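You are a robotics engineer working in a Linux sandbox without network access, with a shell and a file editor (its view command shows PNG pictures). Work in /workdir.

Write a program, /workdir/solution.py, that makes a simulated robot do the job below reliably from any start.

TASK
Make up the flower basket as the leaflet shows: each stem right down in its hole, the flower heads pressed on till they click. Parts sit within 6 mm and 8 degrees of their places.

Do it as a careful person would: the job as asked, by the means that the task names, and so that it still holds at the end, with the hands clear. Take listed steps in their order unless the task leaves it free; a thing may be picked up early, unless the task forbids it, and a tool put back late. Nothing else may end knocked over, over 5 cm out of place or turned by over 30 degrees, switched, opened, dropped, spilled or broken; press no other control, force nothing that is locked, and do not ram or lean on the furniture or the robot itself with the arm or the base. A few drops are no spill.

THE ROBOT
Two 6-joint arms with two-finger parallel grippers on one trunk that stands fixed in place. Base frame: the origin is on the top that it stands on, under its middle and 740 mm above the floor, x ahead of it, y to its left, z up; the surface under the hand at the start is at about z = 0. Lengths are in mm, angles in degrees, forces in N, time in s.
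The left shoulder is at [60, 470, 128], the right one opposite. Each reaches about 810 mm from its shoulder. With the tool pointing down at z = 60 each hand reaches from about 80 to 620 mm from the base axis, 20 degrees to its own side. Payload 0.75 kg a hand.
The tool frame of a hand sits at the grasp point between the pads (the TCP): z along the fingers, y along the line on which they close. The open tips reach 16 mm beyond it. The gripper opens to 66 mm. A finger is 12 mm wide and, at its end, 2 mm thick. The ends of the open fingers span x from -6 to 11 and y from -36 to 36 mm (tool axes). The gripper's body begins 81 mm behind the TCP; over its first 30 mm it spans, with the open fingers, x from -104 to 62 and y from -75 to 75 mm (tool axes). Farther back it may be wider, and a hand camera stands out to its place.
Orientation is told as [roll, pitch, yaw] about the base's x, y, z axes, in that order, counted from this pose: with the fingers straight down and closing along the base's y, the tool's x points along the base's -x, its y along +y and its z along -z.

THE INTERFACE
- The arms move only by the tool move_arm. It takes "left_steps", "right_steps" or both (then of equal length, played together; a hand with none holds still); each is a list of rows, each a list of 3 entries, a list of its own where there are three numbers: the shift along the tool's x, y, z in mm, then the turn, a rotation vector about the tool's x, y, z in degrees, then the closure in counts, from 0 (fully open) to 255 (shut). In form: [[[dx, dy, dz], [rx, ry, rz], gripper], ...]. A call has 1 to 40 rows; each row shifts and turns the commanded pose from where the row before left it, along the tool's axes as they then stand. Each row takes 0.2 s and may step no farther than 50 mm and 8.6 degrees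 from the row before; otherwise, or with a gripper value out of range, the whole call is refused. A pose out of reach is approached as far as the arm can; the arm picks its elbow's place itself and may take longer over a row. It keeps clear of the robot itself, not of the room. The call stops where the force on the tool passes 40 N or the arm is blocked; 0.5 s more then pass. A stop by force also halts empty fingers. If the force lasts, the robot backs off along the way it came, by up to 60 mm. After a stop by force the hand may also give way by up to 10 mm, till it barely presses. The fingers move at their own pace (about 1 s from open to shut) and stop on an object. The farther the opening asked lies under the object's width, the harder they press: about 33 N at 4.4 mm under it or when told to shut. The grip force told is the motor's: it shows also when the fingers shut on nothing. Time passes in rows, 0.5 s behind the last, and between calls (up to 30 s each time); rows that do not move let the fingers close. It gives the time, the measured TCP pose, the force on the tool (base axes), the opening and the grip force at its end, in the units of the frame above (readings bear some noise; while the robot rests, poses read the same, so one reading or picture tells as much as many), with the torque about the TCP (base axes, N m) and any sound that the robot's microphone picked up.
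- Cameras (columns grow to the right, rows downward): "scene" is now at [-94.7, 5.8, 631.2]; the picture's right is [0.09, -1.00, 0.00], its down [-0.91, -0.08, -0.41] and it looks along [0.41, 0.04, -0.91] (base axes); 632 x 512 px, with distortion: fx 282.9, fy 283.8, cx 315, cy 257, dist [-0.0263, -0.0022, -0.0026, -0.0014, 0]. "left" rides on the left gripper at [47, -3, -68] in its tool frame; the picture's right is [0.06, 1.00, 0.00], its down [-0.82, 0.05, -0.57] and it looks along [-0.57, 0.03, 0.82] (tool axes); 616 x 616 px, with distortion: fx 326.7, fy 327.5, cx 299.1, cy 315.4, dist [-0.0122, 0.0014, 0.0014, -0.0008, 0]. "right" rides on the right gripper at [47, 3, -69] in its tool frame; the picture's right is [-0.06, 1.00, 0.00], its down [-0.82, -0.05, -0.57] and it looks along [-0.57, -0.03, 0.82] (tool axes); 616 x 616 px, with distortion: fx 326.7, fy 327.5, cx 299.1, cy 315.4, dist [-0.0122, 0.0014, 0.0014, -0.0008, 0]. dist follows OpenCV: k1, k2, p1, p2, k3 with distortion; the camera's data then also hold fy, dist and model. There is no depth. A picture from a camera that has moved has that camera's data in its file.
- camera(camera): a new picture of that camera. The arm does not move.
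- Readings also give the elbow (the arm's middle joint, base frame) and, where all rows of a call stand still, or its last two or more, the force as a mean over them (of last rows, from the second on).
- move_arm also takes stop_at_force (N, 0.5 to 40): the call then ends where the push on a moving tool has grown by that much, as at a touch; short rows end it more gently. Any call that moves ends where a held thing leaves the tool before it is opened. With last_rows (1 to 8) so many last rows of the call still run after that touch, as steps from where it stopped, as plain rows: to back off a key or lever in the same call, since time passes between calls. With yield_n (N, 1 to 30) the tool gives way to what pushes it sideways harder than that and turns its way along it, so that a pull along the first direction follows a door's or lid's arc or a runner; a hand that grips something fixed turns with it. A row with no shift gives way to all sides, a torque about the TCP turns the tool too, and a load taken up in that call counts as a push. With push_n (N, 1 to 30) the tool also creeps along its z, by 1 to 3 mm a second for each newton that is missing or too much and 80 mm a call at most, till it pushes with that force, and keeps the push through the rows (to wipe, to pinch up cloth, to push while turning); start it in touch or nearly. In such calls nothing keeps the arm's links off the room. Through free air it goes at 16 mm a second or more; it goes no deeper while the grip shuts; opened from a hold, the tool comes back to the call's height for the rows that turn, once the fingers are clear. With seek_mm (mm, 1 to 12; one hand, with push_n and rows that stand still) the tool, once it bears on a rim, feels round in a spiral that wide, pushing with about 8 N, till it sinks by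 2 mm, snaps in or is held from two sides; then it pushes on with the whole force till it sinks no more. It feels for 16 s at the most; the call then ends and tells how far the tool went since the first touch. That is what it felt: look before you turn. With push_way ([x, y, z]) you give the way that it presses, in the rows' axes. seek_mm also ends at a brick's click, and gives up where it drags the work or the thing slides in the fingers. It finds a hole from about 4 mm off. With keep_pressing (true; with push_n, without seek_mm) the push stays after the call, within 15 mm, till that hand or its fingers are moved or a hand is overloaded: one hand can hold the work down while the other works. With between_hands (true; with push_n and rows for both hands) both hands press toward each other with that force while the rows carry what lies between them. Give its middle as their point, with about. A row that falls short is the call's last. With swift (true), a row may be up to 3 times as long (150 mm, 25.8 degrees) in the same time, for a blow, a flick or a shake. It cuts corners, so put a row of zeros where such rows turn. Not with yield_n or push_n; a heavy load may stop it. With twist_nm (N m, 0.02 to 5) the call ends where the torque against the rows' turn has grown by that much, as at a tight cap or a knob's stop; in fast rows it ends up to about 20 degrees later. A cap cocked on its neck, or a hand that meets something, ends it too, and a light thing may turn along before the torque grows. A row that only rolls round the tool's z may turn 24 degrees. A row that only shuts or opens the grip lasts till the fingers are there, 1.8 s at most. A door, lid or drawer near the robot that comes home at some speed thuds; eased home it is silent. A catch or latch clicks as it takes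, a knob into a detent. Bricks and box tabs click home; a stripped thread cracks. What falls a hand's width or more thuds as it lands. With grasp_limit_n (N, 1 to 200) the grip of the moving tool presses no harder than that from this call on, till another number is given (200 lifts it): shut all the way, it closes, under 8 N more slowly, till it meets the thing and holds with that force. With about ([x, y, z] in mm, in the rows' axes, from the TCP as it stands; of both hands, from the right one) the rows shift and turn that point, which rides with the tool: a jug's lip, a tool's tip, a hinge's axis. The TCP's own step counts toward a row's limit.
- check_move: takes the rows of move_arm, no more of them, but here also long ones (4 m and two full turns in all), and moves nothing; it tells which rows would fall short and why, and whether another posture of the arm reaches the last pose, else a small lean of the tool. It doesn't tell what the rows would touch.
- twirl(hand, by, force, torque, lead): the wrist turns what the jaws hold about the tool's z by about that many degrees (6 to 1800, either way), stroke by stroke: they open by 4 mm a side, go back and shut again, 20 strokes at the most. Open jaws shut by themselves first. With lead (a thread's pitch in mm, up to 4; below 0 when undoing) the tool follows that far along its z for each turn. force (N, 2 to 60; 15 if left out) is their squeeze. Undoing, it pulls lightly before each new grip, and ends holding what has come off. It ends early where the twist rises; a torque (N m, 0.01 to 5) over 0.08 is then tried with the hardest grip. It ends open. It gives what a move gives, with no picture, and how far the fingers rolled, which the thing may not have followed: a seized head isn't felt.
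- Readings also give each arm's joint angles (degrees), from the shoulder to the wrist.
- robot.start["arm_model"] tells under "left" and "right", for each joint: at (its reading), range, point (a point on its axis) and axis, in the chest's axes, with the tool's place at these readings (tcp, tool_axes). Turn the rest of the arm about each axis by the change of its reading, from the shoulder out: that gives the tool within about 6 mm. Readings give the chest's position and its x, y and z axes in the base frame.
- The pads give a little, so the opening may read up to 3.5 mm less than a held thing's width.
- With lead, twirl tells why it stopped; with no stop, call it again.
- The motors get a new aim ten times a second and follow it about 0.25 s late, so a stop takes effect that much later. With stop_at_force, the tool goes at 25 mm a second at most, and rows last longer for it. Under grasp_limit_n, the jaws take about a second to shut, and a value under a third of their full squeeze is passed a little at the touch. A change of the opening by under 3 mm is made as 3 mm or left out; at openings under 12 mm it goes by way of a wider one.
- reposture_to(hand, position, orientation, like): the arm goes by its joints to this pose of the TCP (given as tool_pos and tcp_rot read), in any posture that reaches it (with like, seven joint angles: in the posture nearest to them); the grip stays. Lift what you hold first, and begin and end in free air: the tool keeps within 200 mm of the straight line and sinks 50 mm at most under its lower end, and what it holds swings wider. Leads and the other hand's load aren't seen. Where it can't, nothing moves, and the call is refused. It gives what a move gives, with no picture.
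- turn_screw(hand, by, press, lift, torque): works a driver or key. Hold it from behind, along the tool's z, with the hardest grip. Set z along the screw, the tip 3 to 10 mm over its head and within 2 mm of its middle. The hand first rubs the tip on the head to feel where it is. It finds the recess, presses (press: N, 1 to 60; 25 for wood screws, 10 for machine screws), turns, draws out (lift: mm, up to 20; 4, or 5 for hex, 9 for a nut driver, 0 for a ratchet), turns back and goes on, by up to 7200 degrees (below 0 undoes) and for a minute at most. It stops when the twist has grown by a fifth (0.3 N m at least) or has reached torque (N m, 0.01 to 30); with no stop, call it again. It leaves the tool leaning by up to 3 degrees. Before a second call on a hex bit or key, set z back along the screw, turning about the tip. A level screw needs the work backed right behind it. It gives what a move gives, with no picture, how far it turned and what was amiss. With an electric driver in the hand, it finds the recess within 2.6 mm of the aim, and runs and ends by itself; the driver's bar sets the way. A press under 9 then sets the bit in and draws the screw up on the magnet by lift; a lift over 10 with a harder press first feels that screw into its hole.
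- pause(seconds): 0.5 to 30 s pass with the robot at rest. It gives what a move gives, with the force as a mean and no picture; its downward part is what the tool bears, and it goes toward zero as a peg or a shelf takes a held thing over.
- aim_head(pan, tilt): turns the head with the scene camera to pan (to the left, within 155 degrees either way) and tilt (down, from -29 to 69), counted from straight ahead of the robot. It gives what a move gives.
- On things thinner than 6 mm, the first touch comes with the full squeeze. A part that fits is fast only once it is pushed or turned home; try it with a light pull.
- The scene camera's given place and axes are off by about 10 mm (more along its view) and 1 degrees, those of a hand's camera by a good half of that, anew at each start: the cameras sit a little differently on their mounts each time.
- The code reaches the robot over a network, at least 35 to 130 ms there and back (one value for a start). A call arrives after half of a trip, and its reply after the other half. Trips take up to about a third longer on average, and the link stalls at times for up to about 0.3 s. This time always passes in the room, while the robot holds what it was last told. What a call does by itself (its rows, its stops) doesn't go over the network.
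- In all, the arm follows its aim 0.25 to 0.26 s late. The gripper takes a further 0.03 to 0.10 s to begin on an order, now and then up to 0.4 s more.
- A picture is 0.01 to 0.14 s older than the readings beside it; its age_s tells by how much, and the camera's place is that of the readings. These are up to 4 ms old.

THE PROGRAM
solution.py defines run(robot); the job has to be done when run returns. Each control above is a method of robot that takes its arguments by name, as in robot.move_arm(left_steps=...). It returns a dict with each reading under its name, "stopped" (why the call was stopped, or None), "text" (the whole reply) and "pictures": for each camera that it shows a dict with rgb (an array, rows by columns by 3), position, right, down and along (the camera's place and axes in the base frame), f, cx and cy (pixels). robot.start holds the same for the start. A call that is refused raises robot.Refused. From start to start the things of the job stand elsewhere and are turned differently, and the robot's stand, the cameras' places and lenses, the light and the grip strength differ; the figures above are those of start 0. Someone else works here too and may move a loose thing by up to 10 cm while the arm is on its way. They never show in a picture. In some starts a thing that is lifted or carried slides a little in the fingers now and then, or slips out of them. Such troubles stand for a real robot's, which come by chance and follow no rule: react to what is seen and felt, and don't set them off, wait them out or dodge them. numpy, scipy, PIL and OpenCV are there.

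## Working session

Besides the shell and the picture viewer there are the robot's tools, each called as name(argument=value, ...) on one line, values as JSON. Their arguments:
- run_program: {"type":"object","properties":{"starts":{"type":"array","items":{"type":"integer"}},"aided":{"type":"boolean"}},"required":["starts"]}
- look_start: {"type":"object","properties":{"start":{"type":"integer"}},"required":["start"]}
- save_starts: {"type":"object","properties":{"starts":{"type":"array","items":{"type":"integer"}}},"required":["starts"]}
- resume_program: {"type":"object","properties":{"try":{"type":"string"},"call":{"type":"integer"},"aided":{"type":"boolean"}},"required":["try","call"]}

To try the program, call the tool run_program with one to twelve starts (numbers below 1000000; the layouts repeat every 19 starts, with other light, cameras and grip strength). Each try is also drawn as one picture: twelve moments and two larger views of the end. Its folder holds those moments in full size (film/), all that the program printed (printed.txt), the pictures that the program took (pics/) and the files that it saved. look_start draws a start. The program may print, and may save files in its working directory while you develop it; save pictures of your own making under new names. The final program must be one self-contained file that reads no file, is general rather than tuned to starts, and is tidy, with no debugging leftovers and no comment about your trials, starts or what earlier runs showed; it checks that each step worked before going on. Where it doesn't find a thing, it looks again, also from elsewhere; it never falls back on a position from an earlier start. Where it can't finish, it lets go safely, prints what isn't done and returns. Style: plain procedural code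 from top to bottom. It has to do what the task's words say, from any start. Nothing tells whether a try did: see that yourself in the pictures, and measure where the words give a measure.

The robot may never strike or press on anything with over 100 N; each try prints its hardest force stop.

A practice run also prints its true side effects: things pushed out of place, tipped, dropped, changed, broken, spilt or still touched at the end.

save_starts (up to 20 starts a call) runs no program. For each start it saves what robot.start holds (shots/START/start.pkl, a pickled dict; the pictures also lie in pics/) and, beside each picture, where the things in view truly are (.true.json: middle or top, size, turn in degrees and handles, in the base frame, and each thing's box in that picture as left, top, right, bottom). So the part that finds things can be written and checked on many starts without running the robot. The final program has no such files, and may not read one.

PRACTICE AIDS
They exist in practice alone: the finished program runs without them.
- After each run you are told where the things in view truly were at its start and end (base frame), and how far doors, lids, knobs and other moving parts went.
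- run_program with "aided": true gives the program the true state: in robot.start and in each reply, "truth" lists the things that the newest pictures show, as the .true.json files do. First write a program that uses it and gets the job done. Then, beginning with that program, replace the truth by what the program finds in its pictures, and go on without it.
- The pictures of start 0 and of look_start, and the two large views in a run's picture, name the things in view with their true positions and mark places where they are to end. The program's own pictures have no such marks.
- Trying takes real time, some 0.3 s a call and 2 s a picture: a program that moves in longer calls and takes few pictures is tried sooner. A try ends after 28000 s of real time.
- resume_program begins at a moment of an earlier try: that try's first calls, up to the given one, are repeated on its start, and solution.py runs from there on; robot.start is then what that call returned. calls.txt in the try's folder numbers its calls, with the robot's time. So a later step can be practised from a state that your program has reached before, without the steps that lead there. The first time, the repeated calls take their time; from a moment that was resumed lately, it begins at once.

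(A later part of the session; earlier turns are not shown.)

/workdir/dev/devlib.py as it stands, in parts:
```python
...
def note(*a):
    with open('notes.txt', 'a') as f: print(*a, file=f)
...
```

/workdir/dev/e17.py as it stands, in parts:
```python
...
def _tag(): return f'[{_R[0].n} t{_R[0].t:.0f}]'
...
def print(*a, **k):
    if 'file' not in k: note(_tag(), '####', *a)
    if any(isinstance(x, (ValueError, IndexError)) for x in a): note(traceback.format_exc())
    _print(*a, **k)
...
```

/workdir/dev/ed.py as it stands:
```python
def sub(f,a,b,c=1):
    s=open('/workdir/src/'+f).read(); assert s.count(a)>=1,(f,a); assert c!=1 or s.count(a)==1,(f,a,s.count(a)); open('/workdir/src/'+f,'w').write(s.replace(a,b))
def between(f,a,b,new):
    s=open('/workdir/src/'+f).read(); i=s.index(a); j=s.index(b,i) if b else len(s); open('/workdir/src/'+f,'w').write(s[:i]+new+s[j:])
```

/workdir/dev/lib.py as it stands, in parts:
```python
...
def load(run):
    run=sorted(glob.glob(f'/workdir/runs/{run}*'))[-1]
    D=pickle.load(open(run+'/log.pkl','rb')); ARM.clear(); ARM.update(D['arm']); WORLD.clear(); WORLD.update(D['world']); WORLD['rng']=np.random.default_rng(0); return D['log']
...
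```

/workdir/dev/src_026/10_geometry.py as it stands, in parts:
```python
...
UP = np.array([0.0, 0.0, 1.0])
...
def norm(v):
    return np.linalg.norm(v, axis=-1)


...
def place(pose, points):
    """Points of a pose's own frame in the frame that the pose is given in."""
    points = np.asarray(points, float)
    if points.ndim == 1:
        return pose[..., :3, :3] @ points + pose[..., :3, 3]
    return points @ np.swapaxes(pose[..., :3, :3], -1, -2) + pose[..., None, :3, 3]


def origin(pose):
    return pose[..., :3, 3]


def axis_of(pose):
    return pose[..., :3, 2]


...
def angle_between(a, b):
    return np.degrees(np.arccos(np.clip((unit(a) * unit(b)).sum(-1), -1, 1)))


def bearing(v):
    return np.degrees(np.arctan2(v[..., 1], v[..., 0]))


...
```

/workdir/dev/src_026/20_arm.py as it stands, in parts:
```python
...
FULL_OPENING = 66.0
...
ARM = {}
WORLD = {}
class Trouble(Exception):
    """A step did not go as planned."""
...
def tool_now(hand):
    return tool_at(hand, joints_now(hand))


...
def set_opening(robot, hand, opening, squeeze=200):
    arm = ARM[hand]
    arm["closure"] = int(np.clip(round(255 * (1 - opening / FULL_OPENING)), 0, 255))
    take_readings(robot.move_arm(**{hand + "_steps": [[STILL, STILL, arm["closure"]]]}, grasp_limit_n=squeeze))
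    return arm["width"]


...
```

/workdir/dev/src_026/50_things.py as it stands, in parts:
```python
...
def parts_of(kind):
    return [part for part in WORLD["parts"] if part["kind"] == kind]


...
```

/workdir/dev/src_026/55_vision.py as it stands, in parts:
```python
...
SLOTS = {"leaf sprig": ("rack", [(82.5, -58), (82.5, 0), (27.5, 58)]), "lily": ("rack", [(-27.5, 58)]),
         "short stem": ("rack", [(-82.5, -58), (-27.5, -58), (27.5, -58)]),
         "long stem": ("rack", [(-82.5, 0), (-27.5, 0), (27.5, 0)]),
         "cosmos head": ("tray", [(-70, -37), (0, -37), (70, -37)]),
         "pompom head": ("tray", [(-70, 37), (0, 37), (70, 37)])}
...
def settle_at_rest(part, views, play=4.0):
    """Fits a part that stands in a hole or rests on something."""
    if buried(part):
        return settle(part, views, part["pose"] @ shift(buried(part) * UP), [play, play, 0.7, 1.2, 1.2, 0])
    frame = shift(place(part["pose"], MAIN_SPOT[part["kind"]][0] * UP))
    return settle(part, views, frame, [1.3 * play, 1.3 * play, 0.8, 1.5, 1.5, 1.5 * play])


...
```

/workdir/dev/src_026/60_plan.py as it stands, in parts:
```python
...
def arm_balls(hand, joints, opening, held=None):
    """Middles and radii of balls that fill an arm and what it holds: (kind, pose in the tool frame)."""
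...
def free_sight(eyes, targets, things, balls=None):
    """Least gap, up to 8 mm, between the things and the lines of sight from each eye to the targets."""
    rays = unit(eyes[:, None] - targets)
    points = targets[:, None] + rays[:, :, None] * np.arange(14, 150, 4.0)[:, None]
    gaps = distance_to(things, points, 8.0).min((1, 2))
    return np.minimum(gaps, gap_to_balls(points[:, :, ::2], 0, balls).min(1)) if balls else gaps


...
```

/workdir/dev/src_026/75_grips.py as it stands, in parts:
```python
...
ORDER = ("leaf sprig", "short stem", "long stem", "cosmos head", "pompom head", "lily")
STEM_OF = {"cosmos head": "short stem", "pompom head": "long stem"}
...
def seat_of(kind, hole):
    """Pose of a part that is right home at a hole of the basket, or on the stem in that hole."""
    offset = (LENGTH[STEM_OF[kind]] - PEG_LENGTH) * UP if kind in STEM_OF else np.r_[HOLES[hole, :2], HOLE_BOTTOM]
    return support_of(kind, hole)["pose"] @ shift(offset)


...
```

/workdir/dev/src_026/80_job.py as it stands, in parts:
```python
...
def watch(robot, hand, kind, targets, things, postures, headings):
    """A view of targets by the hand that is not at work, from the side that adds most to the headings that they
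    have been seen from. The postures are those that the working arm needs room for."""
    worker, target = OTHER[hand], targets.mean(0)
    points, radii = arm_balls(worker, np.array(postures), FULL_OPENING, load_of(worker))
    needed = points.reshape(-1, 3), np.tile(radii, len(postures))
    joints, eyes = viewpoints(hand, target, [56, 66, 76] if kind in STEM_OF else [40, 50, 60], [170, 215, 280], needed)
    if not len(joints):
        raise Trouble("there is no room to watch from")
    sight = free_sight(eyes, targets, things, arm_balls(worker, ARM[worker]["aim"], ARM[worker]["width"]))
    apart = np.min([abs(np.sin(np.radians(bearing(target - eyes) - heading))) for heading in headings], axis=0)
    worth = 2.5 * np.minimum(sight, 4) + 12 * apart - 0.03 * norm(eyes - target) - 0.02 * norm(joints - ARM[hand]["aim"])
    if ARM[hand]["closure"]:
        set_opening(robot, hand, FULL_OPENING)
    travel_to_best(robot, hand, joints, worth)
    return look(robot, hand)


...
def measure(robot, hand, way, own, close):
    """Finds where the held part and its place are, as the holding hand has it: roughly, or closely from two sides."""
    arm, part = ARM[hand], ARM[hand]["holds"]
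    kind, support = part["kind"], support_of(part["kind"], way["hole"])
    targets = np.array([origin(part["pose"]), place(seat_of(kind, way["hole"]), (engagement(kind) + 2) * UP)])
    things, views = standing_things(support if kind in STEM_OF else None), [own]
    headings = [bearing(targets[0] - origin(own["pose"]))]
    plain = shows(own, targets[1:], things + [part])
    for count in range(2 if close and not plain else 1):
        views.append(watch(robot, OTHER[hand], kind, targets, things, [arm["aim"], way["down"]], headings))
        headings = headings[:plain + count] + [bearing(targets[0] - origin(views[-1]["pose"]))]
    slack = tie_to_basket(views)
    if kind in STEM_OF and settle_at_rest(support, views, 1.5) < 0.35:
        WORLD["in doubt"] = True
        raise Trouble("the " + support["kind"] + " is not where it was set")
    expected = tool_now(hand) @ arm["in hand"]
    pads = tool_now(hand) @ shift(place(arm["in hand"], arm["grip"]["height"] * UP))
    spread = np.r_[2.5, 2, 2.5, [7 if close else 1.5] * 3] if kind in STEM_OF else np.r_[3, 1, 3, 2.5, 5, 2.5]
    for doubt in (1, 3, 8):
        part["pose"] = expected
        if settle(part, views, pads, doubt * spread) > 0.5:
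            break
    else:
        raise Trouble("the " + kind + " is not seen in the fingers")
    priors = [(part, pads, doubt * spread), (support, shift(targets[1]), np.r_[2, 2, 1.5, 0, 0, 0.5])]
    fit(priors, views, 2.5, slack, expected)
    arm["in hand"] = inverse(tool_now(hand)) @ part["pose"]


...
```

```bash
cd /workdir && grep -n -B5 -A14 'held thing left' runs/02[1-6]*/notes.txt | cut -c1-250 | head -70; grep -n 'leant\|blocked' runs/02[1-6]*/notes.txt | cut -c1-200
```

```text
runs/024_start6/notes.txt-225-!! 557 heard: snap
runs/024_start6/notes.txt-226-[558 t670] relax load 6.0 snaps 6 
runs/024_start6/notes.txt-227-[562 t673] settle 0.94 pompom head [324.21  25.66 144.39] tilt 2.4 true-est [ 0.79 -2.66 -0.39] tilt 2 z [123.0, 164.0] 
runs/024_start6/notes.txt-228-[562 t673] choose_grip == lily [ 445.86 -191.97   12.64] tilt 84.2 hold ['right', 155.0, -80.0, 9.0] worth -2.8 open 60 lean 13 
runs/024_start6/notes.txt-229-[566 t679] settle 0.85 lily [ 445.11 -190.93   12.58] tilt 84.2 true-est [ 0.89 -3.07 -0.58] tilt 84 z [-24.0, 48.0] 
runs/024_start6/notes.txt:230:!! 570 stopped in row 1 (right hand): the held thing left the tool; the commanded pose is now the measured one
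runs/024_start6/notes.txt-231-[571 t688] pick_up width 9.3 
runs/024_start6/notes.txt-232-[580 t709] settle 0.78 lily [338.63   0.13 262.03] tilt 0.6 true-est [ 0.37 -2.13 16.97] tilt 0 z [194.0, 365.0] 
runs/024_start6/notes.txt-233-[580 t709] measure foot in seat [ -3.37  -1.51 155.47] tilt 0.8 in hand [-149.37   -0.19   42.03] basket [338.04  -2.96  -0.12] width 7.5 
runs/024_start6/notes.txt-234-[580 t709] hover hole 0 worth 7.1 q [  48.87   13.    117.82  -47.25  -39.8  -145.65] 
runs/024_start6/notes.txt-235-[587 t718] settle 0.69 lily [339.69  -3.66 154.3 ] tilt 0.6 true-est [ 0.31 -2.34 16.7 ] tilt 1 z [85.0, 256.0] 
runs/024_start6/notes.txt-236-[587 t718] measure foot in seat [ 0.25  2.08 47.28] tilt 0.5 in hand [-149.32   -0.07   42.82] basket [338.02  -2.92   0.02] width 7.5 
runs/024_start6/notes.txt-237-[596 t728] come_to miss [ 0.93 -0.17  0.72] 
runs/024_start6/notes.txt-238-[597 t730] lower to 21.0: [-0.29 -0.57 22.15] F [1.  1.5 3.4] 
runs/024_start6/notes.txt-239-[598 t732] lower to -2: [-0.64 -0.08 -1.81] F [1.  1.7 4.6] 
runs/024_start6/notes.txt-240-[599 t734] relax load 0.0 snaps 6 
runs/024_start6/notes.txt-241-[603 t737] settle 0.69 lily [337.12  -3.39 109.01] tilt 0.4 true-est [ 0.88  0.39 -2.01] tilt 2 z [21.0, 193.0] 
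runs/024_start6/notes.txt-242-[603 t737] > check_basket 
runs/024_start6/notes.txt-243-[612 t750] settle 0.76 lily [336.66  -1.69 110.65] tilt 2.4 true-est [ 1.34 -1.31 -3.65] tilt 2 z [21.0, 193.0] 
runs/024_start6/notes.txt-244-[612 t750] settle 0.94 pompom head [323.79  24.72 144.28] tilt 2.5 true-est [ 1.21 -1.72 -0.28] tilt 2 z [123.0, 164.0] 
--
runs/024_start7/notes.txt-315-[797 t956] > seek lily
runs/024_start7/notes.txt-316-[803 t962] search lily [309.29  38.28 103.21] tilt 178.3 worth 1.09 true-est [-2.29  1.72  3.79] tilt 2 z [21.0, 193.0] 
runs/024_start7/notes.txt-317-[809 t968] search lily [309.41  38.44  95.45] tilt 177.8 worth 1.07 true-est [-2.41  1.56 11.55] tilt 2 z [21.0, 193.0] 
runs/024_start7/notes.txt-318-[883 t1070] choose_grip == leaf sprig [375.11  39.63  70.02] tilt 22.0 hold ['right', 65.0, 60.0, 12.5] worth -0.7 open 48 lean 65 
runs/024_start7/notes.txt-319-[886 t1075] settle 0.71 leaf sprig [368.31  36.19  67.59] tilt 22.4 true-est [13.69 18.81 -1.59] tilt 2 z [21.0, 111.0] 
runs/024_start7/notes.txt:320:!! 892 stopped in row 5 (right hand): the held thing left the tool; the commanded pose is now the measured one
runs/024_start7/notes.txt:321:[892 t1084] #### Trouble: the arm stopped: stopped in row 5 (right hand): the held thing left the tool; the commanded pose is now the measured one
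runs/024_start7/notes.txt-322-[892 t1084] > take_stock 
runs/024_start7/notes.txt-323-[897 t1093] > seek pompom head
runs/024_start7/notes.txt-324-[909 t1107] search pompom head [ 536.83 -166.17   52.46] tilt 150.3 worth 0.96 true-est [ -36.83 -224.83  205.54] tilt 61 z [229.0, 287.0] 
runs/024_start7/notes.txt-325-[956 t1171] search pompom head [ 502.63 -324.66  145.48] tilt 55.8 worth 1.49 true-est [-4.63  3.66 -1.48] tilt 0 z [124.0, 164.0] 
runs/024_start7/notes.txt-326-[962 t1179] search pompom head [ 500.1  -322.37  144.13] tilt 7.9 worth 1.11 true-est [ 41.9  -34.63  -0.13] tilt 2 z [123.0, 164.0] 
runs/024_start7/notes.txt-327-[989 t1212] > seek lily
runs/024_start7/notes.txt-328-[1069 t1314] > lay_down 
runs/024_start7/notes.txt-329-!! 1071 heard: pop
runs/024_start7/notes.txt-330-[1072 t1321] relax load 0 snaps 6 
runs/024_start7/notes.txt-331-[1074 t1324] > take_stock 
runs/024_start7/notes.txt-332-[1077 t1330] > survey basket
runs/024_start7/notes.txt-333-[1082 t1335] > seek leaf sprig
runs/024_start7/notes.txt-334-[1094 t1349] search leaf sprig [ 571.06 -365.3    67.29] tilt 6.8 worth 1.46 true-est [ 0.94  1.3  -1.29] tilt 0 z [22.0, 110.0] 
runs/024_start7/notes.txt-335-[1094 t1349] > seek pompom head
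runs/021_start8/notes.txt:5:!! 50 the right upper arm leant on something, up to 17 N
runs/021_start8/notes.txt:6:!! 50 stopped (right hand): the arm was blocked; the commanded pose is now the measured one
runs/021_start8/notes.txt:7:[50 t53] #### Trouble: the arm stopped on its way: stopped (right hand): the arm was blocked; the commanded pose is now the measured one
runs/021_start8/notes.txt:9:!! 51 the right upper arm leant on something, up to 6 N
```

```bash
cd /workdir && cat > /tmp/b.py <<'E'
exec(open('/workdir/dev/lib3.py').read())
for r in sorted(glob.glob('/workdir/runs/02[46]_start*')):
    try: D=pickle.load(open(r+'/log.pkl','rb'))
    except Exception as ex: continue
    out=[]; prev=None
    for e in D['log']:
        A=e['state'][0]
        h=[h for h in A if A[h]['holds']]
        if not h: prev=None; continue
        a=A[h[0]]; k=a['holds']['kind']; ih=a['in hand']
        if prev is not None:
            g=a['grip']['height']*UP
            d=norm(place(ih,g)-place(prev,g)); ang=angle_between(axis_of(ih),axis_of(prev))
            if d>3.5 or ang>6: out.append(f"{e['n']}:{k[:5]} {d:.0f}mm {ang:.0f}d")
        prev=ih
    print(r.split('/')[-1],'; '.join(out))
E
python /tmp/b.py
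```

```text
024_start0 
024_start1 125:leaf  5mm 2d
024_start13 133:leaf  4mm 1d; 386:cosmo 7mm 0d
024_start14 90:leaf  4mm 2d; 125:leaf  4mm 1d
024_start15 133:leaf  4mm 0d; 164:short 4mm 1d; 299:long  4mm 1d; 720:leaf  3mm 15d; 754:leaf  5mm 4d
024_start16 79:leaf  4mm 1d; 404:cosmo 4mm 0d
024_start18 86:leaf  4mm 1d
024_start4 116:leaf  5mm 1d
024_start5 74:leaf  4mm 2d
024_start6 191:leaf  5mm 4d
024_start7 138:leaf  4mm 1d; 628:leaf  1mm 8d
024_start9 133:leaf  5mm 1d; 573:pompo 4mm 1d
026_start20 127:leaf  5mm 1d
026_start22 107:leaf  5mm 1d; 165:leaf  4mm 1d; 420:cosmo 4mm 0d; 453:cosmo 4mm 0d
026_start23 84:leaf  4mm 0d; 117:leaf  7mm 1d; 178:leaf  7mm 1d; 247:short 4mm 1d; 311:long  4mm 1d; 370:long  5mm 2d; 400:cosmo 4mm 0d; 465:cosmo 4mm 0d; 498:pompo 5mm 2d; 574:pompo 4mm 1d; 633:lily 4mm 0d
026_start25 117:leaf  5mm 1d; 454:pompo 5mm 2d
026_start29 
026_start30 139:leaf  4mm 1d; 403:cosmo 4mm 0d; 540:pompo 6mm 1d
026_start31 
026_start33 126:leaf  5mm 1d; 177:leaf  5mm 1d; 510:pompo 4mm 1d
026_start36 107:leaf  5mm 2d; 176:leaf  4mm 1d; 450:cosmo 9mm 0d; 481:cosmo 4mm 0d
026_start37 140:leaf  4mm 2d; 255:short 4mm 1d
026_start40 471:pompo 4mm 2d; 506:pompo 4mm 1d
026_start46 64:leaf  4mm 0d; 346:cosmo 4mm 0d
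```

```bash
cd /workdir && python - <<'E'
exec(open('dev/ed.py').read())
between('80_job.py','    sight = free_sight(eyes, targets, things, arm_balls(worker','    if ARM[hand]["closure"]:\n        set_opening(robot, hand, FULL_OPENING)\n    travel_to_best','''    sight = free_sight(eyes, targets, things, arm_balls(worker, ARM[worker]["aim"], ARM[worker]["width"]))
    backdrop = free_sight(2 * target - eyes, targets[1:] - 8 * UP, parts_of("leaf sprig")) * (kind in STEM_OF)
    apart = np.min([abs(np.sin(np.radians(bearing(target - eyes) - heading))) for heading in headings], axis=0)
    effort = 0.03 * norm(eyes - target) + 0.02 * norm(joints - ARM[hand]["aim"])
    worth = 2.5 * np.minimum(sight, 4) + 0.6 * backdrop.clip(0) + 12 * apart - effort + WORLD["rng"].random(len(eyes))
''')
sub('80_job.py','''    if kind in STEM_OF and settle_at_rest(support, views, 1.5) < 0.35:
        WORLD["in doubt"] = True
        raise Trouble("the " + support["kind"] + " is not where it was set")
''','''    if kind in STEM_OF and settle_at_rest(support, views, 1.5) < 0.35:
        support["pose"] = seat_of(support["kind"], way["hole"])
        if close:
            WORLD["in doubt"] = True
            raise Trouble("the " + support["kind"] + " is not where it was set")
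''')
E
cat > dev/e20.py <<'E'
exec(open('/workdir/dev/e17.py').read()) if False else None
E
cat dev/e17.py > dev/e20.py; cat >> dev/e20.py <<'E'
CAP = 2300
_DROP = {}
_swing0 = swing
def swing(robot, hand, joints):
    arm = ARM[hand]; part = arm['holds']
    if 'rng' not in _DROP:
        _DROP['rng'] = np.random.default_rng(int(abs(sum(robot.start['left_tool_pos'])) * 10 + robot.start['pictures']['scene']['f'] * 100))
        _DROP['todo'] = [(k, int(_DROP['rng'].integers(len(SLOTS[k][1])))) for k in _DROP['rng'].choice(ORDER, 3, replace=False)]
        note('drops planned', _DROP['todo'])
    if part and (part['kind'], sum('hole' in p for p in parts_of(part['kind']))) in _DROP['todo']:
        _DROP['todo'].remove((part['kind'], sum('hole' in p for p in parts_of(part['kind']))))
        share = _DROP['rng'].choice([0.0, 0.2, 0.4, 0.6, 0.8, 1.0])
        if share: _swing0(robot, hand, arm['aim'] + share * (joints - arm['aim']))
        note(_tag(), 'DROP', part['kind'], 'share', share, origin(tool_now(hand)))
        set_opening(robot, hand, arm['width'] + 22); set_opening(robot, hand, 0)
        return 'the held thing left the tool'
    return _swing0(robot, hand, joints)
E
dev/build.sh e20
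```

```text
(no output)
```

run_program(starts=[38,39,41,43,45,47,48,49,50,51,53,54], aided=true)

```text
start 38: the program ran to its end; ended at 903 s after 730 calls; force stops 0; side effects: none; picture: runs/027_start38/film.png
truly, at the start (base frame, mm): foam-filled basket middle [270.0, 28.0, 31.0], turned 157.0 degrees; short stem middle [262.0, -143.0, 44.0], turned -84.0 degrees; long stem middle [320.0, -137.0, 59.0], turned -84.0 degrees; leaf sprig middle [453.0, -177.0, 10.0], turned -153.0 degrees; short stem middle [267.0, -198.0, 44.0], turned -84.0 degrees; long stem middle [325.0, -192.0, 59.0], turned -84.0 degrees; leaf sprig middle [336.0, -301.0, 48.0], turned -84.0 degrees; short stem middle [273.0, -252.0, 44.0], turned -84.0 degrees; long stem middle [330.0, -247.0, 59.0], turned -84.0 degrees; leaf sprig middle [388.0, -241.0, 48.0], turned -84.0 degrees; lily middle [382.0, -187.0, 89.0], turned -84.0 degrees; cosmos head middle [289.0, 359.0, 17.0], turned -94.0 degrees; pompom head middle [363.0, 353.0, 24.0], turned -94.0 degrees; cosmos head middle [284.0, 289.0, 17.0], turned -94.0 degrees; pompom head middle [357.0, 283.0, 24.0], turned -94.0 degrees; cosmos head middle [278.0, 219.0, 17.0], turned -94.0 degrees
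truly, at the end (base frame, mm): foam-filled basket middle [268.0, 30.0, 31.0], turned 157.0 degrees; short stem middle [291.0, 82.0, 62.0], turned -76.0 degrees; long stem middle [254.0, -3.0, 77.0], turned -44.0 degrees; leaf sprig middle [244.0, -27.0, 66.0], turned 13.0 degrees; short stem middle [213.0, 23.0, 62.0], turned -75.0 degrees; long stem middle [303.0, 33.0, 77.0], turned -96.0 degrees; leaf sprig middle [231.0, 80.0, 66.0], turned -43.0 degrees; short stem middle [301.0, -15.0, 62.0], turned -68.0 degrees; long stem middle [248.0, 59.0, 77.0], turned -52.0 degrees; leaf sprig middle [330.0, 38.0, 66.0], turned -122.0 degrees; lily middle [267.0, 27.0, 107.0], turned -128.0 degrees; cosmos head middle [293.0, 82.0, 107.0], turned 31.0 degrees; pompom head middle [250.0, 61.0, 144.0], turned -135.0 degrees; cosmos head middle [300.0, -15.0, 107.0], turned -102.0 degrees; pompom head middle [304.0, 31.0, 144.0], turned -122.0 degrees; cosmos head middle [213.0, 23.0, 107.0], turned -63.0 degrees
Trouble: the arm stopped on its way: the held thing left the tool
Trouble: the cosmos head was not gripped as planned
Trouble: the arm stopped on its way: the held thing left the tool
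Trouble: the arm stopped on its way: the held thing left the tool
set 16 snaps 6 cpu 55 wall 1588

start 39: the program ran to its end; ended at 881 s after 670 calls; force stops 0; side effects: none; picture: runs/027_start39/film.png
truly, at the start (base frame, mm): foam-filled basket middle [274.0, -11.0, 31.0], turned -86.0 degrees; short stem middle [226.0, -191.0, 44.0], turned -106.0 degrees; long stem middle [282.0, -207.0, 59.0], turned -106.0 degrees; leaf sprig middle [181.0, -350.0, 48.0], turned -106.0 degrees; short stem middle [211.0, -244.0, 44.0], turned -106.0 degrees; long stem middle [267.0, -260.0, 59.0], turned -106.0 degrees; leaf sprig middle [236.0, -366.0, 48.0], turned -106.0 degrees; short stem middle [196.0, -297.0, 44.0], turned -106.0 degrees; long stem middle [252.0, -313.0, 59.0], turned -106.0 degrees; leaf sprig middle [320.0, -361.0, 50.0], turned 75.0 degrees; lily middle [341.0, -193.0, 12.0], turned 67.0 degrees; cosmos head middle [225.0, 295.0, 17.0], turned -93.0 degrees; pompom head middle [299.0, 291.0, 24.0], turned -93.0 degrees; cosmos head middle [221.0, 225.0, 17.0], turned -93.0 degrees; pompom head middle [295.0, 221.0, 24.0], turned -93.0 degrees; cosmos head middle [217.0, 156.0, 17.0], turned -93.0 degrees
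truly, at the end (base frame, mm): foam-filled basket middle [273.0, -9.0, 31.0], turned -86.0 degrees; short stem middle [298.0, 41.0, 62.0], turned -97.0 degrees; long stem middle [255.0, 21.0, 77.0], turned -87.0 degrees; leaf sprig middle [237.0, 43.0, 66.0], turned 162.0 degrees; short stem middle [217.0, -13.0, 62.0], turned -102.0 degrees; long stem middle [307.0, -7.0, 77.0], turned -116.0 degrees; leaf sprig middle [245.0, -64.0, 66.0], turned -130.0 degrees; long stem middle [257.0, -39.0, 77.0], turned -93.0 degrees; leaf sprig middle [335.0, -5.0, 66.0], turned -23.0 degrees; lily middle [271.0, -10.0, 107.0], turned 114.0 degrees; cosmos head middle [298.0, 41.0, 107.0], turned -137.0 degrees; pompom head middle [307.0, -7.0, 144.0], turned -107.0 degrees; cosmos head middle [217.0, -13.0, 107.0], turned -150.0 degrees; pompom head middle [256.0, -38.0, 144.0], turned -119.0 degrees; cosmos head middle [304.0, -56.0, 107.0], turned -30.0 degrees; pompom head middle [257.0, 22.0, 144.0], turned -96.0 degrees
Trouble: the arm stopped on its way: the held thing left the tool
Trouble: the arm stopped on its way: the held thing left the tool
Trouble: the short stem was not gripped as planned
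Trouble: the arm stopped on its way: the held thing left the tool
Trouble: the lily is not where it was
set 16 snaps 6 cpu 53 wall 1619

start 41: the program ran to its end; ended at 842 s after 641 calls; force stops 0; side effects: none; picture: runs/027_start41/film.png
truly, at the start (base frame, mm): foam-filled basket middle [327.0, 47.0, 31.0], turned -88.0 degrees; short stem middle [268.0, -131.0, 44.0], turned -92.0 degrees; long stem middle [326.0, -132.0, 59.0], turned -92.0 degrees; leaf sprig middle [263.0, -296.0, 48.0], turned -92.0 degrees; short stem middle [266.0, -186.0, 44.0], turned -92.0 degrees; long stem middle [324.0, -187.0, 59.0], turned -92.0 degrees; leaf sprig middle [436.0, -298.0, 10.0], turned 140.0 degrees; short stem middle [265.0, -241.0, 44.0], turned -92.0 degrees; long stem middle [323.0, -242.0, 59.0], turned -92.0 degrees; leaf sprig middle [305.0, -312.0, 50.0], turned 173.0 degrees; lily middle [381.0, -189.0, 89.0], turned -92.0 degrees; cosmos head middle [290.0, 335.0, 17.0], turned -89.0 degrees; pompom head middle [364.0, 337.0, 24.0], turned -89.0 degrees; cosmos head middle [292.0, 265.0, 17.0], turned -89.0 degrees; pompom head middle [366.0, 267.0, 24.0], turned -89.0 degrees; cosmos head middle [293.0, 195.0, 17.0], turned -89.0 degrees
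truly, at the end (base frame, mm): foam-filled basket middle [327.0, 49.0, 31.0], turned -88.0 degrees; short stem middle [353.0, 99.0, 62.0], turned -86.0 degrees; long stem middle [363.0, 50.0, 77.0], turned -38.0 degrees; leaf sprig middle [293.0, 101.0, 66.0], turned -153.0 degrees; short stem middle [357.0, 1.0, 62.0], turned 20.0 degrees; long stem middle [308.0, 79.0, 77.0], turned -75.0 degrees; leaf sprig middle [390.0, 51.0, 66.0], turned -163.0 degrees; short stem middle [272.0, 47.0, 62.0], turned -99.0 degrees; long stem middle [311.0, 18.0, 77.0], turned -70.0 degrees; leaf sprig middle [299.0, -7.0, 66.0], turned -165.0 degrees; lily middle [381.0, -190.0, 89.0], turned -92.0 degrees; cosmos head middle [353.0, 100.0, 107.0], turned -142.0 degrees; pompom head middle [364.0, 336.0, 24.0], turned -88.0 degrees; cosmos head middle [357.0, 1.0, 107.0], turned -101.0 degrees; pompom head middle [368.0, 265.0, 24.0], turned -88.0 degrees; cosmos head middle [339.0, 214.0, 17.0], turned 66.0 degrees
Trouble: no free way for the arm
Trouble: the arm stopped on its way: the held thing left the tool
Trouble: the arm stopped on its way: the held thing left the tool
Trouble: the cosmos head was not gripped as planned
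Trouble: the cosmos head was not gripped as planned
Trouble: the cosmos head was not gripped as planned
Trouble: the cosmos head was not gripped as planned
Trouble: the cosmos head was not gripped as planned
Trouble: the cosmos head was not gripped as planned
Trouble: the cosmos head was not gripped as planned
Trouble: the cosmos head was not gripped as planned
Not done: 1 x cosmos head not in the basket
Not done: 3 x pompom head not in the basket
Not done: 1 x lily not in the basket
set 11 snaps 2 cpu 55 wall 1408

start 43: the program ran to its end; ended at 1344 s after 1075 calls; force stops 0; side effects: none; picture: runs/027_start43/film.png
truly, at the start (base frame, mm): foam-filled basket middle [327.0, 31.0, 31.0], turned 77.0 degrees; short stem middle [261.0, -140.0, 44.0], turned -84.0 degrees; long stem middle [318.0, -134.0, 59.0], turned -84.0 degrees; leaf sprig middle [278.0, -304.0, 48.0], turned -84.0 degrees; short stem middle [266.0, -195.0, 44.0], turned -84.0 degrees; long stem middle [324.0, -189.0, 59.0], turned -84.0 degrees; leaf sprig middle [514.0, -124.0, 10.0], turned -143.0 degrees; short stem middle [272.0, -249.0, 44.0], turned -84.0 degrees; long stem middle [330.0, -243.0, 59.0], turned -84.0 degrees; leaf sprig middle [336.0, -298.0, 48.0], turned -8.0 degrees; lily middle [381.0, -183.0, 89.0], turned -84.0 degrees; cosmos head middle [279.0, 345.0, 17.0], turned -84.0 degrees; pompom head middle [353.0, 352.0, 24.0], turned -84.0 degrees; cosmos head middle [286.0, 275.0, 17.0], turned -84.0 degrees; pompom head middle [360.0, 282.0, 24.0], turned -84.0 degrees; cosmos head middle [293.0, 206.0, 17.0], turned -84.0 degrees
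truly, at the end (base frame, mm): foam-filled basket middle [326.0, 30.0, 31.0], turned 77.0 degrees; short stem middle [310.0, 84.0, 62.0], turned -69.0 degrees; long stem middle [337.0, -4.0, 77.0], turned -35.0 degrees; leaf sprig middle [369.0, 75.0, 66.0], turned -90.0 degrees; short stem middle [381.0, 17.0, 62.0], turned -79.0 degrees; long stem middle [293.0, 38.0, 77.0], turned -69.0 degrees; leaf sprig middle [345.0, -30.0, 66.0], turned 69.0 degrees; short stem middle [289.0, -12.0, 62.0], turned -88.0 degrees; long stem middle [351.0, 55.0, 77.0], turned -77.0 degrees; leaf sprig middle [266.0, 44.0, 66.0], turned 27.0 degrees; lily middle [383.0, -184.0, 89.0], turned -84.0 degrees; cosmos head middle [289.0, -11.0, 107.0], turned -102.0 degrees; pompom head middle [353.0, 352.0, 24.0], turned -84.0 degrees; cosmos head middle [381.0, 17.0, 107.0], turned -62.0 degrees; pompom head middle [360.0, 282.0, 24.0], turned -84.0 degrees; cosmos head middle [301.0, 122.0, 13.0], turned 46.0 degrees
Trouble: the arm stopped on its way: the held thing left the tool
Trouble: the leaf sprig was not gripped as planned
Trouble: the arm stopped on its way: the held thing left the tool
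Trouble: the arm stopped on its way: the held thing left the tool
Trouble: the cosmos head is not where it was
Trouble: a cosmos head is not to be found
Trouble: a cosmos head is not to be found
Trouble: the cosmos head was not gripped as planned
Trouble: a cosmos head is not to be found
Trouble: a cosmos head is not to be found
Trouble: the cosmos head was not gripped as planned
Trouble: the cosmos head was not gripped as planned
Not done: 1 x cosmos head not in the basket
Not done: 3 x pompom head not in the basket
Not done: 1 x lily not in the basket
set 11 snaps 2 cpu 96 wall 2213

start 45: the program ran to its end; ended at 971 s after 747 calls; force stops 1, the hardest at 50 N; side effects: none; picture: runs/027_start45/film.png
truly, at the start (base frame, mm): foam-filled basket middle [304.0, 37.0, 31.0], turned -98.0 degrees; short stem middle [249.0, -117.0, 44.0], turned -93.0 degrees; long stem middle [306.0, -120.0, 59.0], turned -93.0 degrees; leaf sprig middle [298.0, -285.0, 48.0], turned 123.0 degrees; short stem middle [246.0, -172.0, 44.0], turned -93.0 degrees; long stem middle [304.0, -175.0, 59.0], turned -93.0 degrees; leaf sprig middle [379.0, -291.0, 50.0], turned 61.0 degrees; short stem middle [243.0, -227.0, 44.0], turned -93.0 degrees; long stem middle [301.0, -230.0, 59.0], turned -93.0 degrees; leaf sprig middle [358.0, -233.0, 48.0], turned -93.0 degrees; lily middle [360.0, -179.0, 89.0], turned -93.0 degrees; cosmos head middle [262.0, 334.0, 17.0], turned -83.0 degrees; pompom head middle [336.0, 343.0, 24.0], turned -83.0 degrees; cosmos head middle [271.0, 264.0, 17.0], turned -83.0 degrees; pompom head middle [344.0, 273.0, 24.0], turned -83.0 degrees; cosmos head middle [279.0, 195.0, 17.0], turned -83.0 degrees
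truly, at the end (base frame, mm): foam-filled basket middle [298.0, 50.0, 31.0], turned -101.0 degrees; long stem middle [333.0, 45.0, 77.0], turned -30.0 degrees; leaf sprig middle [279.0, 109.0, 66.0], turned 141.0 degrees; short stem middle [316.0, -2.0, 62.0], turned -103.0 degrees; long stem middle [287.0, 84.0, 77.0], turned -49.0 degrees; leaf sprig middle [258.0, 3.0, 66.0], turned -90.0 degrees; long stem middle [276.0, 25.0, 77.0], turned -82.0 degrees; leaf sprig middle [359.0, 39.0, 66.0], turned -154.0 degrees; lily middle [296.0, 50.0, 107.0], turned -91.0 degrees; cosmos head middle [335.0, 92.0, 107.0], turned -74.0 degrees; pompom head middle [286.0, 84.0, 144.0], turned -122.0 degrees; cosmos head middle [316.0, 0.0, 107.0], turned -29.0 degrees; pompom head middle [278.0, 27.0, 144.0], turned -108.0 degrees; cosmos head middle [242.0, 63.0, 107.0], turned -127.0 degrees; pompom head middle [334.0, 47.0, 144.0], turned -89.0 degrees; green napkin middle [338.0, 540.0, 15.0], its own corners [[309.0, 519.0, 1.0], [283.0, 550.0, 30.0], [276.0, 601.0, 3.0], [434.0, 466.0, 1.0]], 29% lying open
Trouble: the arm stopped on its way: the held thing left the tool
Trouble: the short stem was not gripped as planned
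Trouble: the arm stopped on its way: the held thing left the tool
Trouble: the arm stopped on its way: the held thing left the tool
set 16 snaps 6 cpu 55 wall 1672

start 47: the program ran to its end; ended at 973 s after 771 calls; force stops 3, the hardest at 44 N; side effects: none; picture: runs/027_start47/film.png
truly, at the start (base frame, mm): foam-filled basket middle [324.0, -83.0, 31.0], turned -97.0 degrees; short stem middle [267.0, -233.0, 44.0], turned -90.0 degrees; long stem middle [325.0, -232.0, 59.0], turned -90.0 degrees; leaf sprig middle [267.0, -397.0, 48.0], turned -90.0 degrees; short stem middle [267.0, -288.0, 44.0], turned -90.0 degrees; long stem middle [325.0, -287.0, 59.0], turned -90.0 degrees; leaf sprig middle [325.0, -397.0, 48.0], turned -90.0 degrees; short stem middle [267.0, -343.0, 44.0], turned -90.0 degrees; long stem middle [325.0, -342.0, 59.0], turned -90.0 degrees; leaf sprig middle [436.0, -195.0, 10.0], turned -149.0 degrees; lily middle [382.0, -288.0, 89.0], turned -90.0 degrees; cosmos head middle [285.0, 253.0, 17.0], turned -92.0 degrees; pompom head middle [359.0, 250.0, 24.0], turned -92.0 degrees; cosmos head middle [282.0, 183.0, 17.0], turned -92.0 degrees; pompom head middle [356.0, 180.0, 24.0], turned -92.0 degrees; cosmos head middle [279.0, 113.0, 17.0], turned -92.0 degrees
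truly, at the end (base frame, mm): foam-filled basket middle [325.0, -78.0, 31.0], turned -98.0 degrees; long stem middle [304.0, -106.0, 77.0], turned -77.0 degrees; leaf sprig middle [387.0, -87.0, 66.0], turned -52.0 degrees; short stem middle [269.0, -70.0, 62.0], turned -91.0 degrees; long stem middle [359.0, -83.0, 77.0], turned 19.0 degrees; leaf sprig middle [302.0, -20.0, 66.0], turned -52.0 degrees; short stem middle [361.0, -34.0, 62.0], turned -89.0 degrees; long stem middle [313.0, -45.0, 77.0], turned -42.0 degrees; leaf sprig middle [287.0, -127.0, 66.0], turned 65.0 degrees; lily middle [325.0, -81.0, 107.0], turned -63.0 degrees; cosmos head middle [269.0, -69.0, 107.0], turned -5.0 degrees; pompom head middle [316.0, -44.0, 144.0], turned -112.0 degrees; cosmos head middle [346.0, -130.0, 107.0], turned 95.0 degrees; pompom head middle [357.0, -82.0, 144.0], turned -104.0 degrees; cosmos head middle [362.0, -34.0, 107.0], turned -148.0 degrees; pompom head middle [304.0, -105.0, 144.0], turned -112.0 degrees
Trouble: the arm stopped on its way: the held thing left the tool
Trouble: the arm stopped on its way: the held thing left the tool
Trouble: the arm stopped: stopped in row 5 (right hand): the force on the tool passed its limit at 44 N (the readings are from after the stop); the commanded pose is now the measured one
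Trouble: the arm stopped: stopped in row 5 (right hand): the force on the tool passed its limit at 44 N (the readings are from after the stop); the commanded pose is now the measured one
Trouble: the hand could not be set in place
Trouble: the arm stopped on its way: the held thing left the tool
set 16 snaps 6 cpu 57 wall 1697

start 48: the program ran to its end; ended at 919 s after 711 calls; force stops 0; side effects: none; picture: runs/027_start48/film.png
truly, at the start (base frame, mm): foam-filled basket middle [266.0, 10.0, 31.0], turned -106.0 degrees; short stem middle [203.0, -137.0, 44.0], turned -91.0 degrees; long stem middle [261.0, -138.0, 59.0], turned -91.0 degrees; leaf sprig middle [199.0, -302.0, 48.0], turned -91.0 degrees; short stem middle [202.0, -192.0, 44.0], turned -91.0 degrees; long stem middle [260.0, -193.0, 59.0], turned -91.0 degrees; leaf sprig middle [257.0, -303.0, 48.0], turned -91.0 degrees; short stem middle [201.0, -247.0, 44.0], turned -91.0 degrees; long stem middle [259.0, -248.0, 59.0], turned -91.0 degrees; leaf sprig middle [345.0, -336.0, 10.0], turned -48.0 degrees; lily middle [317.0, -195.0, 89.0], turned -91.0 degrees; cosmos head middle [213.0, 328.0, 17.0], turned -79.0 degrees; pompom head middle [286.0, 341.0, 24.0], turned -79.0 degrees; cosmos head middle [226.0, 259.0, 17.0], turned -79.0 degrees; pompom head middle [299.0, 273.0, 24.0], turned -79.0 degrees; cosmos head middle [239.0, 190.0, 17.0], turned -79.0 degrees
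truly, at the end (base frame, mm): foam-filled basket middle [266.0, 11.0, 31.0], turned -105.0 degrees; short stem middle [306.0, 49.0, 62.0], turned -85.0 degrees; long stem middle [257.0, 43.0, 77.0], turned -29.0 degrees; leaf sprig middle [327.0, -6.0, 66.0], turned 44.0 degrees; short stem middle [280.0, -44.0, 62.0], turned -176.0 degrees; long stem middle [300.0, 1.0, 77.0], turned -100.0 degrees; leaf sprig middle [252.0, 70.0, 66.0], turned -109.0 degrees; short stem middle [212.0, 26.0, 62.0], turned 13.0 degrees; long stem middle [241.0, -13.0, 77.0], turned -124.0 degrees; leaf sprig middle [223.0, -33.0, 66.0], turned 171.0 degrees; lily middle [265.0, 13.0, 107.0], turned -93.0 degrees; cosmos head middle [306.0, 49.0, 107.0], turned -149.0 degrees; pompom head middle [240.0, -10.0, 144.0], turned -114.0 degrees; cosmos head middle [280.0, -44.0, 107.0], turned -117.0 degrees; pompom head middle [300.0, 1.0, 144.0], turned -109.0 degrees; cosmos head middle [210.0, 26.0, 107.0], turned 177.0 degrees
Trouble: the arm stopped on its way: the held thing left the tool
Trouble: the arm stopped on its way: the held thing left the tool
Trouble: the arm stopped on its way: the held thing left the tool
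set 16 snaps 6 cpu 53 wall 1627

start 49: the program ran to its end; ended at 502 s after 388 calls; force stops 7, the hardest at 46 N; side effects: none; picture: runs/027_start49/film.png
truly, at the start (base frame, mm): foam-filled basket middle [302.0, -75.0, 31.0], turned 100.0 degrees; short stem middle [253.0, -235.0, 44.0], turned -81.0 degrees; long stem middle [311.0, -225.0, 59.0], turned -81.0 degrees; leaf sprig middle [431.0, -404.0, 10.0], turned 154.0 degrees; short stem middle [262.0, -289.0, 44.0], turned -81.0 degrees; long stem middle [319.0, -280.0, 59.0], turned -81.0 degrees; leaf sprig middle [337.0, -388.0, 48.0], turned -81.0 degrees; short stem middle [271.0, -343.0, 44.0], turned -81.0 degrees; long stem middle [328.0, -334.0, 59.0], turned -81.0 degrees; leaf sprig middle [385.0, -325.0, 48.0], turned -81.0 degrees; lily middle [376.0, -271.0, 89.0], turned -81.0 degrees; cosmos head middle [277.0, 226.0, 17.0], turned -86.0 degrees; pompom head middle [350.0, 231.0, 24.0], turned -86.0 degrees; cosmos head middle [281.0, 156.0, 17.0], turned -86.0 degrees; pompom head middle [355.0, 161.0, 24.0], turned -86.0 degrees; cosmos head middle [285.0, 86.0, 17.0], turned -86.0 degrees
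truly, at the end (base frame, mm): foam-filled basket middle [305.0, -68.0, 31.0], turned 98.0 degrees; short stem middle [361.0, -60.0, 62.0], turned -88.0 degrees; long stem middle [310.0, -224.0, 59.0], turned -81.0 degrees; leaf sprig middle [342.0, -117.0, 66.0], turned -14.0 degrees; short stem middle [312.0, -170.0, 5.0], turned 100.0 degrees; long stem middle [319.0, -278.0, 59.0], turned -81.0 degrees; leaf sprig middle [245.0, -76.0, 66.0], turned 80.0 degrees; short stem middle [271.0, -24.0, 62.0], turned -48.0 degrees; long stem middle [327.0, -333.0, 59.0], turned -81.0 degrees; leaf sprig middle [328.0, -11.0, 66.0], turned -56.0 degrees; lily middle [375.0, -271.0, 89.0], turned -92.0 degrees; cosmos head middle [277.0, 226.0, 17.0], turned -86.0 degrees; pompom head middle [350.0, 231.0, 24.0], turned -86.0 degrees; cosmos head middle [281.0, 156.0, 17.0], turned -86.0 degrees; pompom head middle [355.0, 161.0, 24.0], turned -86.0 degrees; cosmos head middle [285.0, 86.0, 17.0], turned -86.0 degrees
Trouble: the arm stopped on its way: the held thing left the tool
Trouble: no free way for the arm
Trouble: the arm stopped on its way: the held thing left the tool
Trouble: the arm stopped: stopped in row 5 (right hand): the force on the tool passed its limit at 40 N (the readings are from after the stop); the commanded pose is now the measured one
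Trouble: the hand could not be set in place
Trouble: the hand could not be set in place
Trouble: the hand could not be set in place
Trouble: the hand could not be set in place
Trouble: the hand could not be set in place
Trouble: the hand could not be set in place
Not done: 1 x short stem not in the basket
Not done: 3 x long stem not in the basket
Not done: 3 x cosmos head not in the basket
Not done: 3 x pompom head not in the basket
Not done: 1 x lily not in the basket
set 5 snaps 0 cpu 35 wall 814

start 50: the program ran to its end; ended at 941 s after 737 calls; force stops 0; side effects: none; picture: runs/027_start50/film.png
truly, at the start (base frame, mm): foam-filled basket middle [279.0, -35.0, 31.0], turned -87.0 degrees; short stem middle [221.0, -184.0, 44.0], turned -96.0 degrees; long stem middle [279.0, -190.0, 59.0], turned -96.0 degrees; leaf sprig middle [202.0, -348.0, 48.0], turned -96.0 degrees; short stem middle [215.0, -238.0, 44.0], turned -96.0 degrees; long stem middle [272.0, -245.0, 59.0], turned -96.0 degrees; leaf sprig middle [260.0, -354.0, 48.0], turned -96.0 degrees; short stem middle [209.0, -293.0, 44.0], turned -96.0 degrees; long stem middle [266.0, -299.0, 59.0], turned -96.0 degrees; leaf sprig middle [481.0, -236.0, 10.0], turned -102.0 degrees; lily middle [329.0, -251.0, 89.0], turned -96.0 degrees; cosmos head middle [228.0, 293.0, 17.0], turned -90.0 degrees; pompom head middle [302.0, 293.0, 24.0], turned -90.0 degrees; cosmos head middle [229.0, 223.0, 17.0], turned -90.0 degrees; pompom head middle [303.0, 223.0, 24.0], turned -90.0 degrees; cosmos head middle [229.0, 153.0, 17.0], turned -90.0 degrees
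truly, at the end (base frame, mm): foam-filled basket middle [282.0, -33.0, 31.0], turned -86.0 degrees; short stem middle [306.0, 17.0, 62.0], turned -91.0 degrees; long stem middle [317.0, -30.0, 77.0], turned -65.0 degrees; leaf sprig middle [344.0, -29.0, 66.0], turned 176.0 degrees; short stem middle [225.0, -36.0, 62.0], turned -126.0 degrees; long stem middle [266.0, -65.0, 77.0], turned 15.0 degrees; leaf sprig middle [247.0, 19.0, 66.0], turned -52.0 degrees; short stem middle [313.0, -78.0, 62.0], turned -122.0 degrees; long stem middle [262.0, -2.0, 77.0], turned -52.0 degrees; leaf sprig middle [254.0, -88.0, 66.0], turned 98.0 degrees; lily middle [284.0, -34.0, 107.0], turned -121.0 degrees; cosmos head middle [225.0, -35.0, 107.0], turned -124.0 degrees; pompom head middle [263.0, 0.0, 144.0], turned -120.0 degrees; cosmos head middle [306.0, 17.0, 107.0], turned -151.0 degrees; pompom head middle [317.0, -30.0, 144.0], turned -105.0 degrees; cosmos head middle [313.0, -77.0, 107.0], turned -19.0 degrees
Trouble: the arm stopped on its way: the held thing left the tool
Trouble: no free way for the arm
Trouble: the arm stopped on its way: the held thing left the tool
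Trouble: the arm stopped on its way: the held thing left the tool
set 16 snaps 6 cpu 57 wall 1693

start 51: the program ran to its end; ended at 795 s after 685 calls; force stops 0; side effects: none; picture: runs/027_start51/film.png
truly, at the start (base frame, mm): foam-filled basket middle [335.0, 16.0, 31.0], turned -93.0 degrees; short stem middle [251.0, -117.0, 44.0], turned -89.0 degrees; long stem middle [309.0, -116.0, 59.0], turned -89.0 degrees; leaf sprig middle [254.0, -282.0, 48.0], turned -89.0 degrees; short stem middle [252.0, -172.0, 44.0], turned -89.0 degrees; long stem middle [310.0, -171.0, 59.0], turned -89.0 degrees; leaf sprig middle [364.0, -310.0, 50.0], turned -42.0 degrees; short stem middle [253.0, -227.0, 44.0], turned -89.0 degrees; long stem middle [311.0, -226.0, 59.0], turned -89.0 degrees; leaf sprig middle [369.0, -225.0, 48.0], turned -89.0 degrees; lily middle [367.0, -170.0, 89.0], turned -89.0 degrees; cosmos head middle [257.0, 332.0, 17.0], turned -84.0 degrees; pompom head middle [331.0, 340.0, 24.0], turned -84.0 degrees; cosmos head middle [264.0, 263.0, 17.0], turned -84.0 degrees; pompom head middle [337.0, 270.0, 24.0], turned -84.0 degrees; cosmos head middle [271.0, 193.0, 17.0], turned -84.0 degrees
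truly, at the end (base frame, mm): foam-filled basket middle [337.0, 17.0, 31.0], turned -92.0 degrees; short stem middle [367.0, 65.0, 62.0], turned -91.0 degrees; long stem middle [371.0, 15.0, 77.0], turned -81.0 degrees; leaf sprig middle [309.0, 71.0, 66.0], turned -111.0 degrees; short stem middle [281.0, 19.0, 62.0], turned -87.0 degrees; long stem middle [319.0, -12.0, 77.0], turned -49.0 degrees; leaf sprig middle [304.0, -37.0, 66.0], turned -134.0 degrees; short stem middle [363.0, -33.0, 62.0], turned -46.0 degrees; long stem middle [322.0, 48.0, 77.0], turned -62.0 degrees; leaf sprig middle [399.0, 15.0, 66.0], turned -122.0 degrees; lily middle [338.0, 15.0, 107.0], turned -22.0 degrees; cosmos head middle [363.0, -33.0, 107.0], turned -24.0 degrees; pompom head middle [324.0, 49.0, 144.0], turned -119.0 degrees; cosmos head middle [367.0, 66.0, 107.0], turned -151.0 degrees; pompom head middle [371.0, 15.0, 144.0], turned -104.0 degrees; cosmos head middle [281.0, 19.0, 107.0], turned 15.0 degrees
Trouble: the arm stopped on its way: the held thing left the tool
Trouble: the arm stopped on its way: the held thing left the tool
Trouble: the arm stopped on its way: the held thing left the tool
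set 16 snaps 6 cpu 49 wall 1434

start 53: the program ran to its end; ended at 855 s after 714 calls; force stops 0; side effects: none; picture: runs/027_start53/film.png
truly, at the start (base frame, mm): foam-filled basket middle [293.0, 26.0, 31.0], turned 110.0 degrees; short stem middle [276.0, -133.0, 44.0], turned -88.0 degrees; long stem middle [334.0, -131.0, 59.0], turned -88.0 degrees; leaf sprig middle [299.0, -328.0, 50.0], turned 148.0 degrees; short stem middle [278.0, -188.0, 44.0], turned -88.0 degrees; long stem middle [336.0, -186.0, 59.0], turned -88.0 degrees; leaf sprig middle [434.0, -320.0, 10.0], turned -46.0 degrees; short stem middle [280.0, -243.0, 44.0], turned -88.0 degrees; long stem middle [338.0, -241.0, 59.0], turned -88.0 degrees; leaf sprig middle [396.0, -239.0, 48.0], turned -88.0 degrees; lily middle [394.0, -185.0, 89.0], turned -88.0 degrees; cosmos head middle [261.0, 336.0, 17.0], turned -86.0 degrees; pompom head middle [335.0, 341.0, 24.0], turned -86.0 degrees; cosmos head middle [266.0, 267.0, 17.0], turned -86.0 degrees; pompom head middle [340.0, 271.0, 24.0], turned -86.0 degrees; cosmos head middle [270.0, 197.0, 17.0], turned -86.0 degrees
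truly, at the end (base frame, mm): foam-filled basket middle [295.0, 26.0, 31.0], turned 110.0 degrees; short stem middle [347.0, 45.0, 62.0], turned -79.0 degrees; long stem middle [262.0, 14.0, 77.0], turned -68.0 degrees; leaf sprig middle [237.0, 6.0, 66.0], turned 144.0 degrees; short stem middle [251.0, 61.0, 62.0], turned -67.0 degrees; long stem middle [322.0, 5.0, 77.0], turned -34.0 degrees; leaf sprig middle [343.0, -13.0, 66.0], turned 172.0 degrees; short stem middle [286.0, -29.0, 62.0], turned -113.0 degrees; long stem middle [300.0, 61.0, 77.0], turned -65.0 degrees; leaf sprig middle [306.0, 87.0, 66.0], turned -146.0 degrees; lily middle [293.0, 28.0, 107.0], turned -58.0 degrees; cosmos head middle [249.0, 61.0, 107.0], turned -97.0 degrees; pompom head middle [298.0, 61.0, 144.0], turned -127.0 degrees; cosmos head middle [345.0, 46.0, 107.0], turned -23.0 degrees; pompom head middle [262.0, 14.0, 144.0], turned -117.0 degrees; cosmos head middle [286.0, -29.0, 107.0], turned -137.0 degrees
Trouble: the arm stopped on its way: the held thing left the tool
Trouble: the arm stopped on its way: the held thing left the tool
Trouble: no free way for the arm
Trouble: the arm stopped on its way: the held thing left the tool
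set 16 snaps 6 cpu 57 wall 1541

start 54: the program ran to its end; ended at 882 s after 705 calls; force stops 0; side effects: none; picture: runs/027_start54/film.png
truly, at the start (base frame, mm): foam-filled basket middle [286.0, -74.0, 31.0], turned -26.0 degrees; short stem middle [202.0, -230.0, 44.0], turned -87.0 degrees; long stem middle [260.0, -227.0, 59.0], turned -87.0 degrees; leaf sprig middle [200.0, -390.0, 50.0], turned -119.0 degrees; short stem middle [205.0, -285.0, 44.0], turned -87.0 degrees; long stem middle [263.0, -282.0, 59.0], turned -87.0 degrees; leaf sprig middle [332.0, -395.0, 44.0], turned -13.0 degrees; short stem middle [208.0, -340.0, 44.0], turned -87.0 degrees; long stem middle [266.0, -337.0, 59.0], turned -87.0 degrees; leaf sprig middle [350.0, -179.0, 10.0], turned 44.0 degrees; lily middle [320.0, -279.0, 89.0], turned -87.0 degrees; cosmos head middle [234.0, 240.0, 17.0], turned -94.0 degrees; pompom head middle [307.0, 235.0, 24.0], turned -94.0 degrees; cosmos head middle [229.0, 170.0, 17.0], turned -94.0 degrees; pompom head middle [303.0, 165.0, 24.0], turned -94.0 degrees; cosmos head middle [225.0, 100.0, 17.0], turned -94.0 degrees
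truly, at the end (base frame, mm): foam-filled basket middle [287.0, -71.0, 31.0], turned -27.0 degrees; short stem middle [256.0, -24.0, 62.0], turned -71.0 degrees; long stem middle [305.0, -101.0, 77.0], turned -44.0 degrees; leaf sprig middle [225.0, -73.0, 66.0], turned 45.0 degrees; short stem middle [343.0, -69.0, 62.0], turned -88.0 degrees; long stem middle [253.0, -73.0, 77.0], turned -92.0 degrees; leaf sprig middle [316.0, -16.0, 66.0], turned 25.0 degrees; short stem middle [261.0, -121.0, 62.0], turned 34.0 degrees; long stem middle [304.0, -40.0, 77.0], turned -65.0 degrees; leaf sprig middle [320.0, -124.0, 66.0], turned -74.0 degrees; lily middle [286.0, -72.0, 107.0], turned -64.0 degrees; cosmos head middle [254.0, -24.0, 107.0], turned -111.0 degrees; pompom head middle [307.0, -40.0, 144.0], turned -111.0 degrees; cosmos head middle [343.0, -69.0, 107.0], turned 115.0 degrees; pompom head middle [305.0, -101.0, 144.0], turned -107.0 degrees; cosmos head middle [261.0, -121.0, 107.0], turned -82.0 degrees
Trouble: the arm stopped on its way: the held thing left the tool
Trouble: the arm stopped on its way: the held thing left the tool
Trouble: no free way for the arm
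Trouble: no free way for the arm
Trouble: the arm stopped on its way: the held thing left the tool
set 16 snaps 6 cpu 57 wall 1577
```

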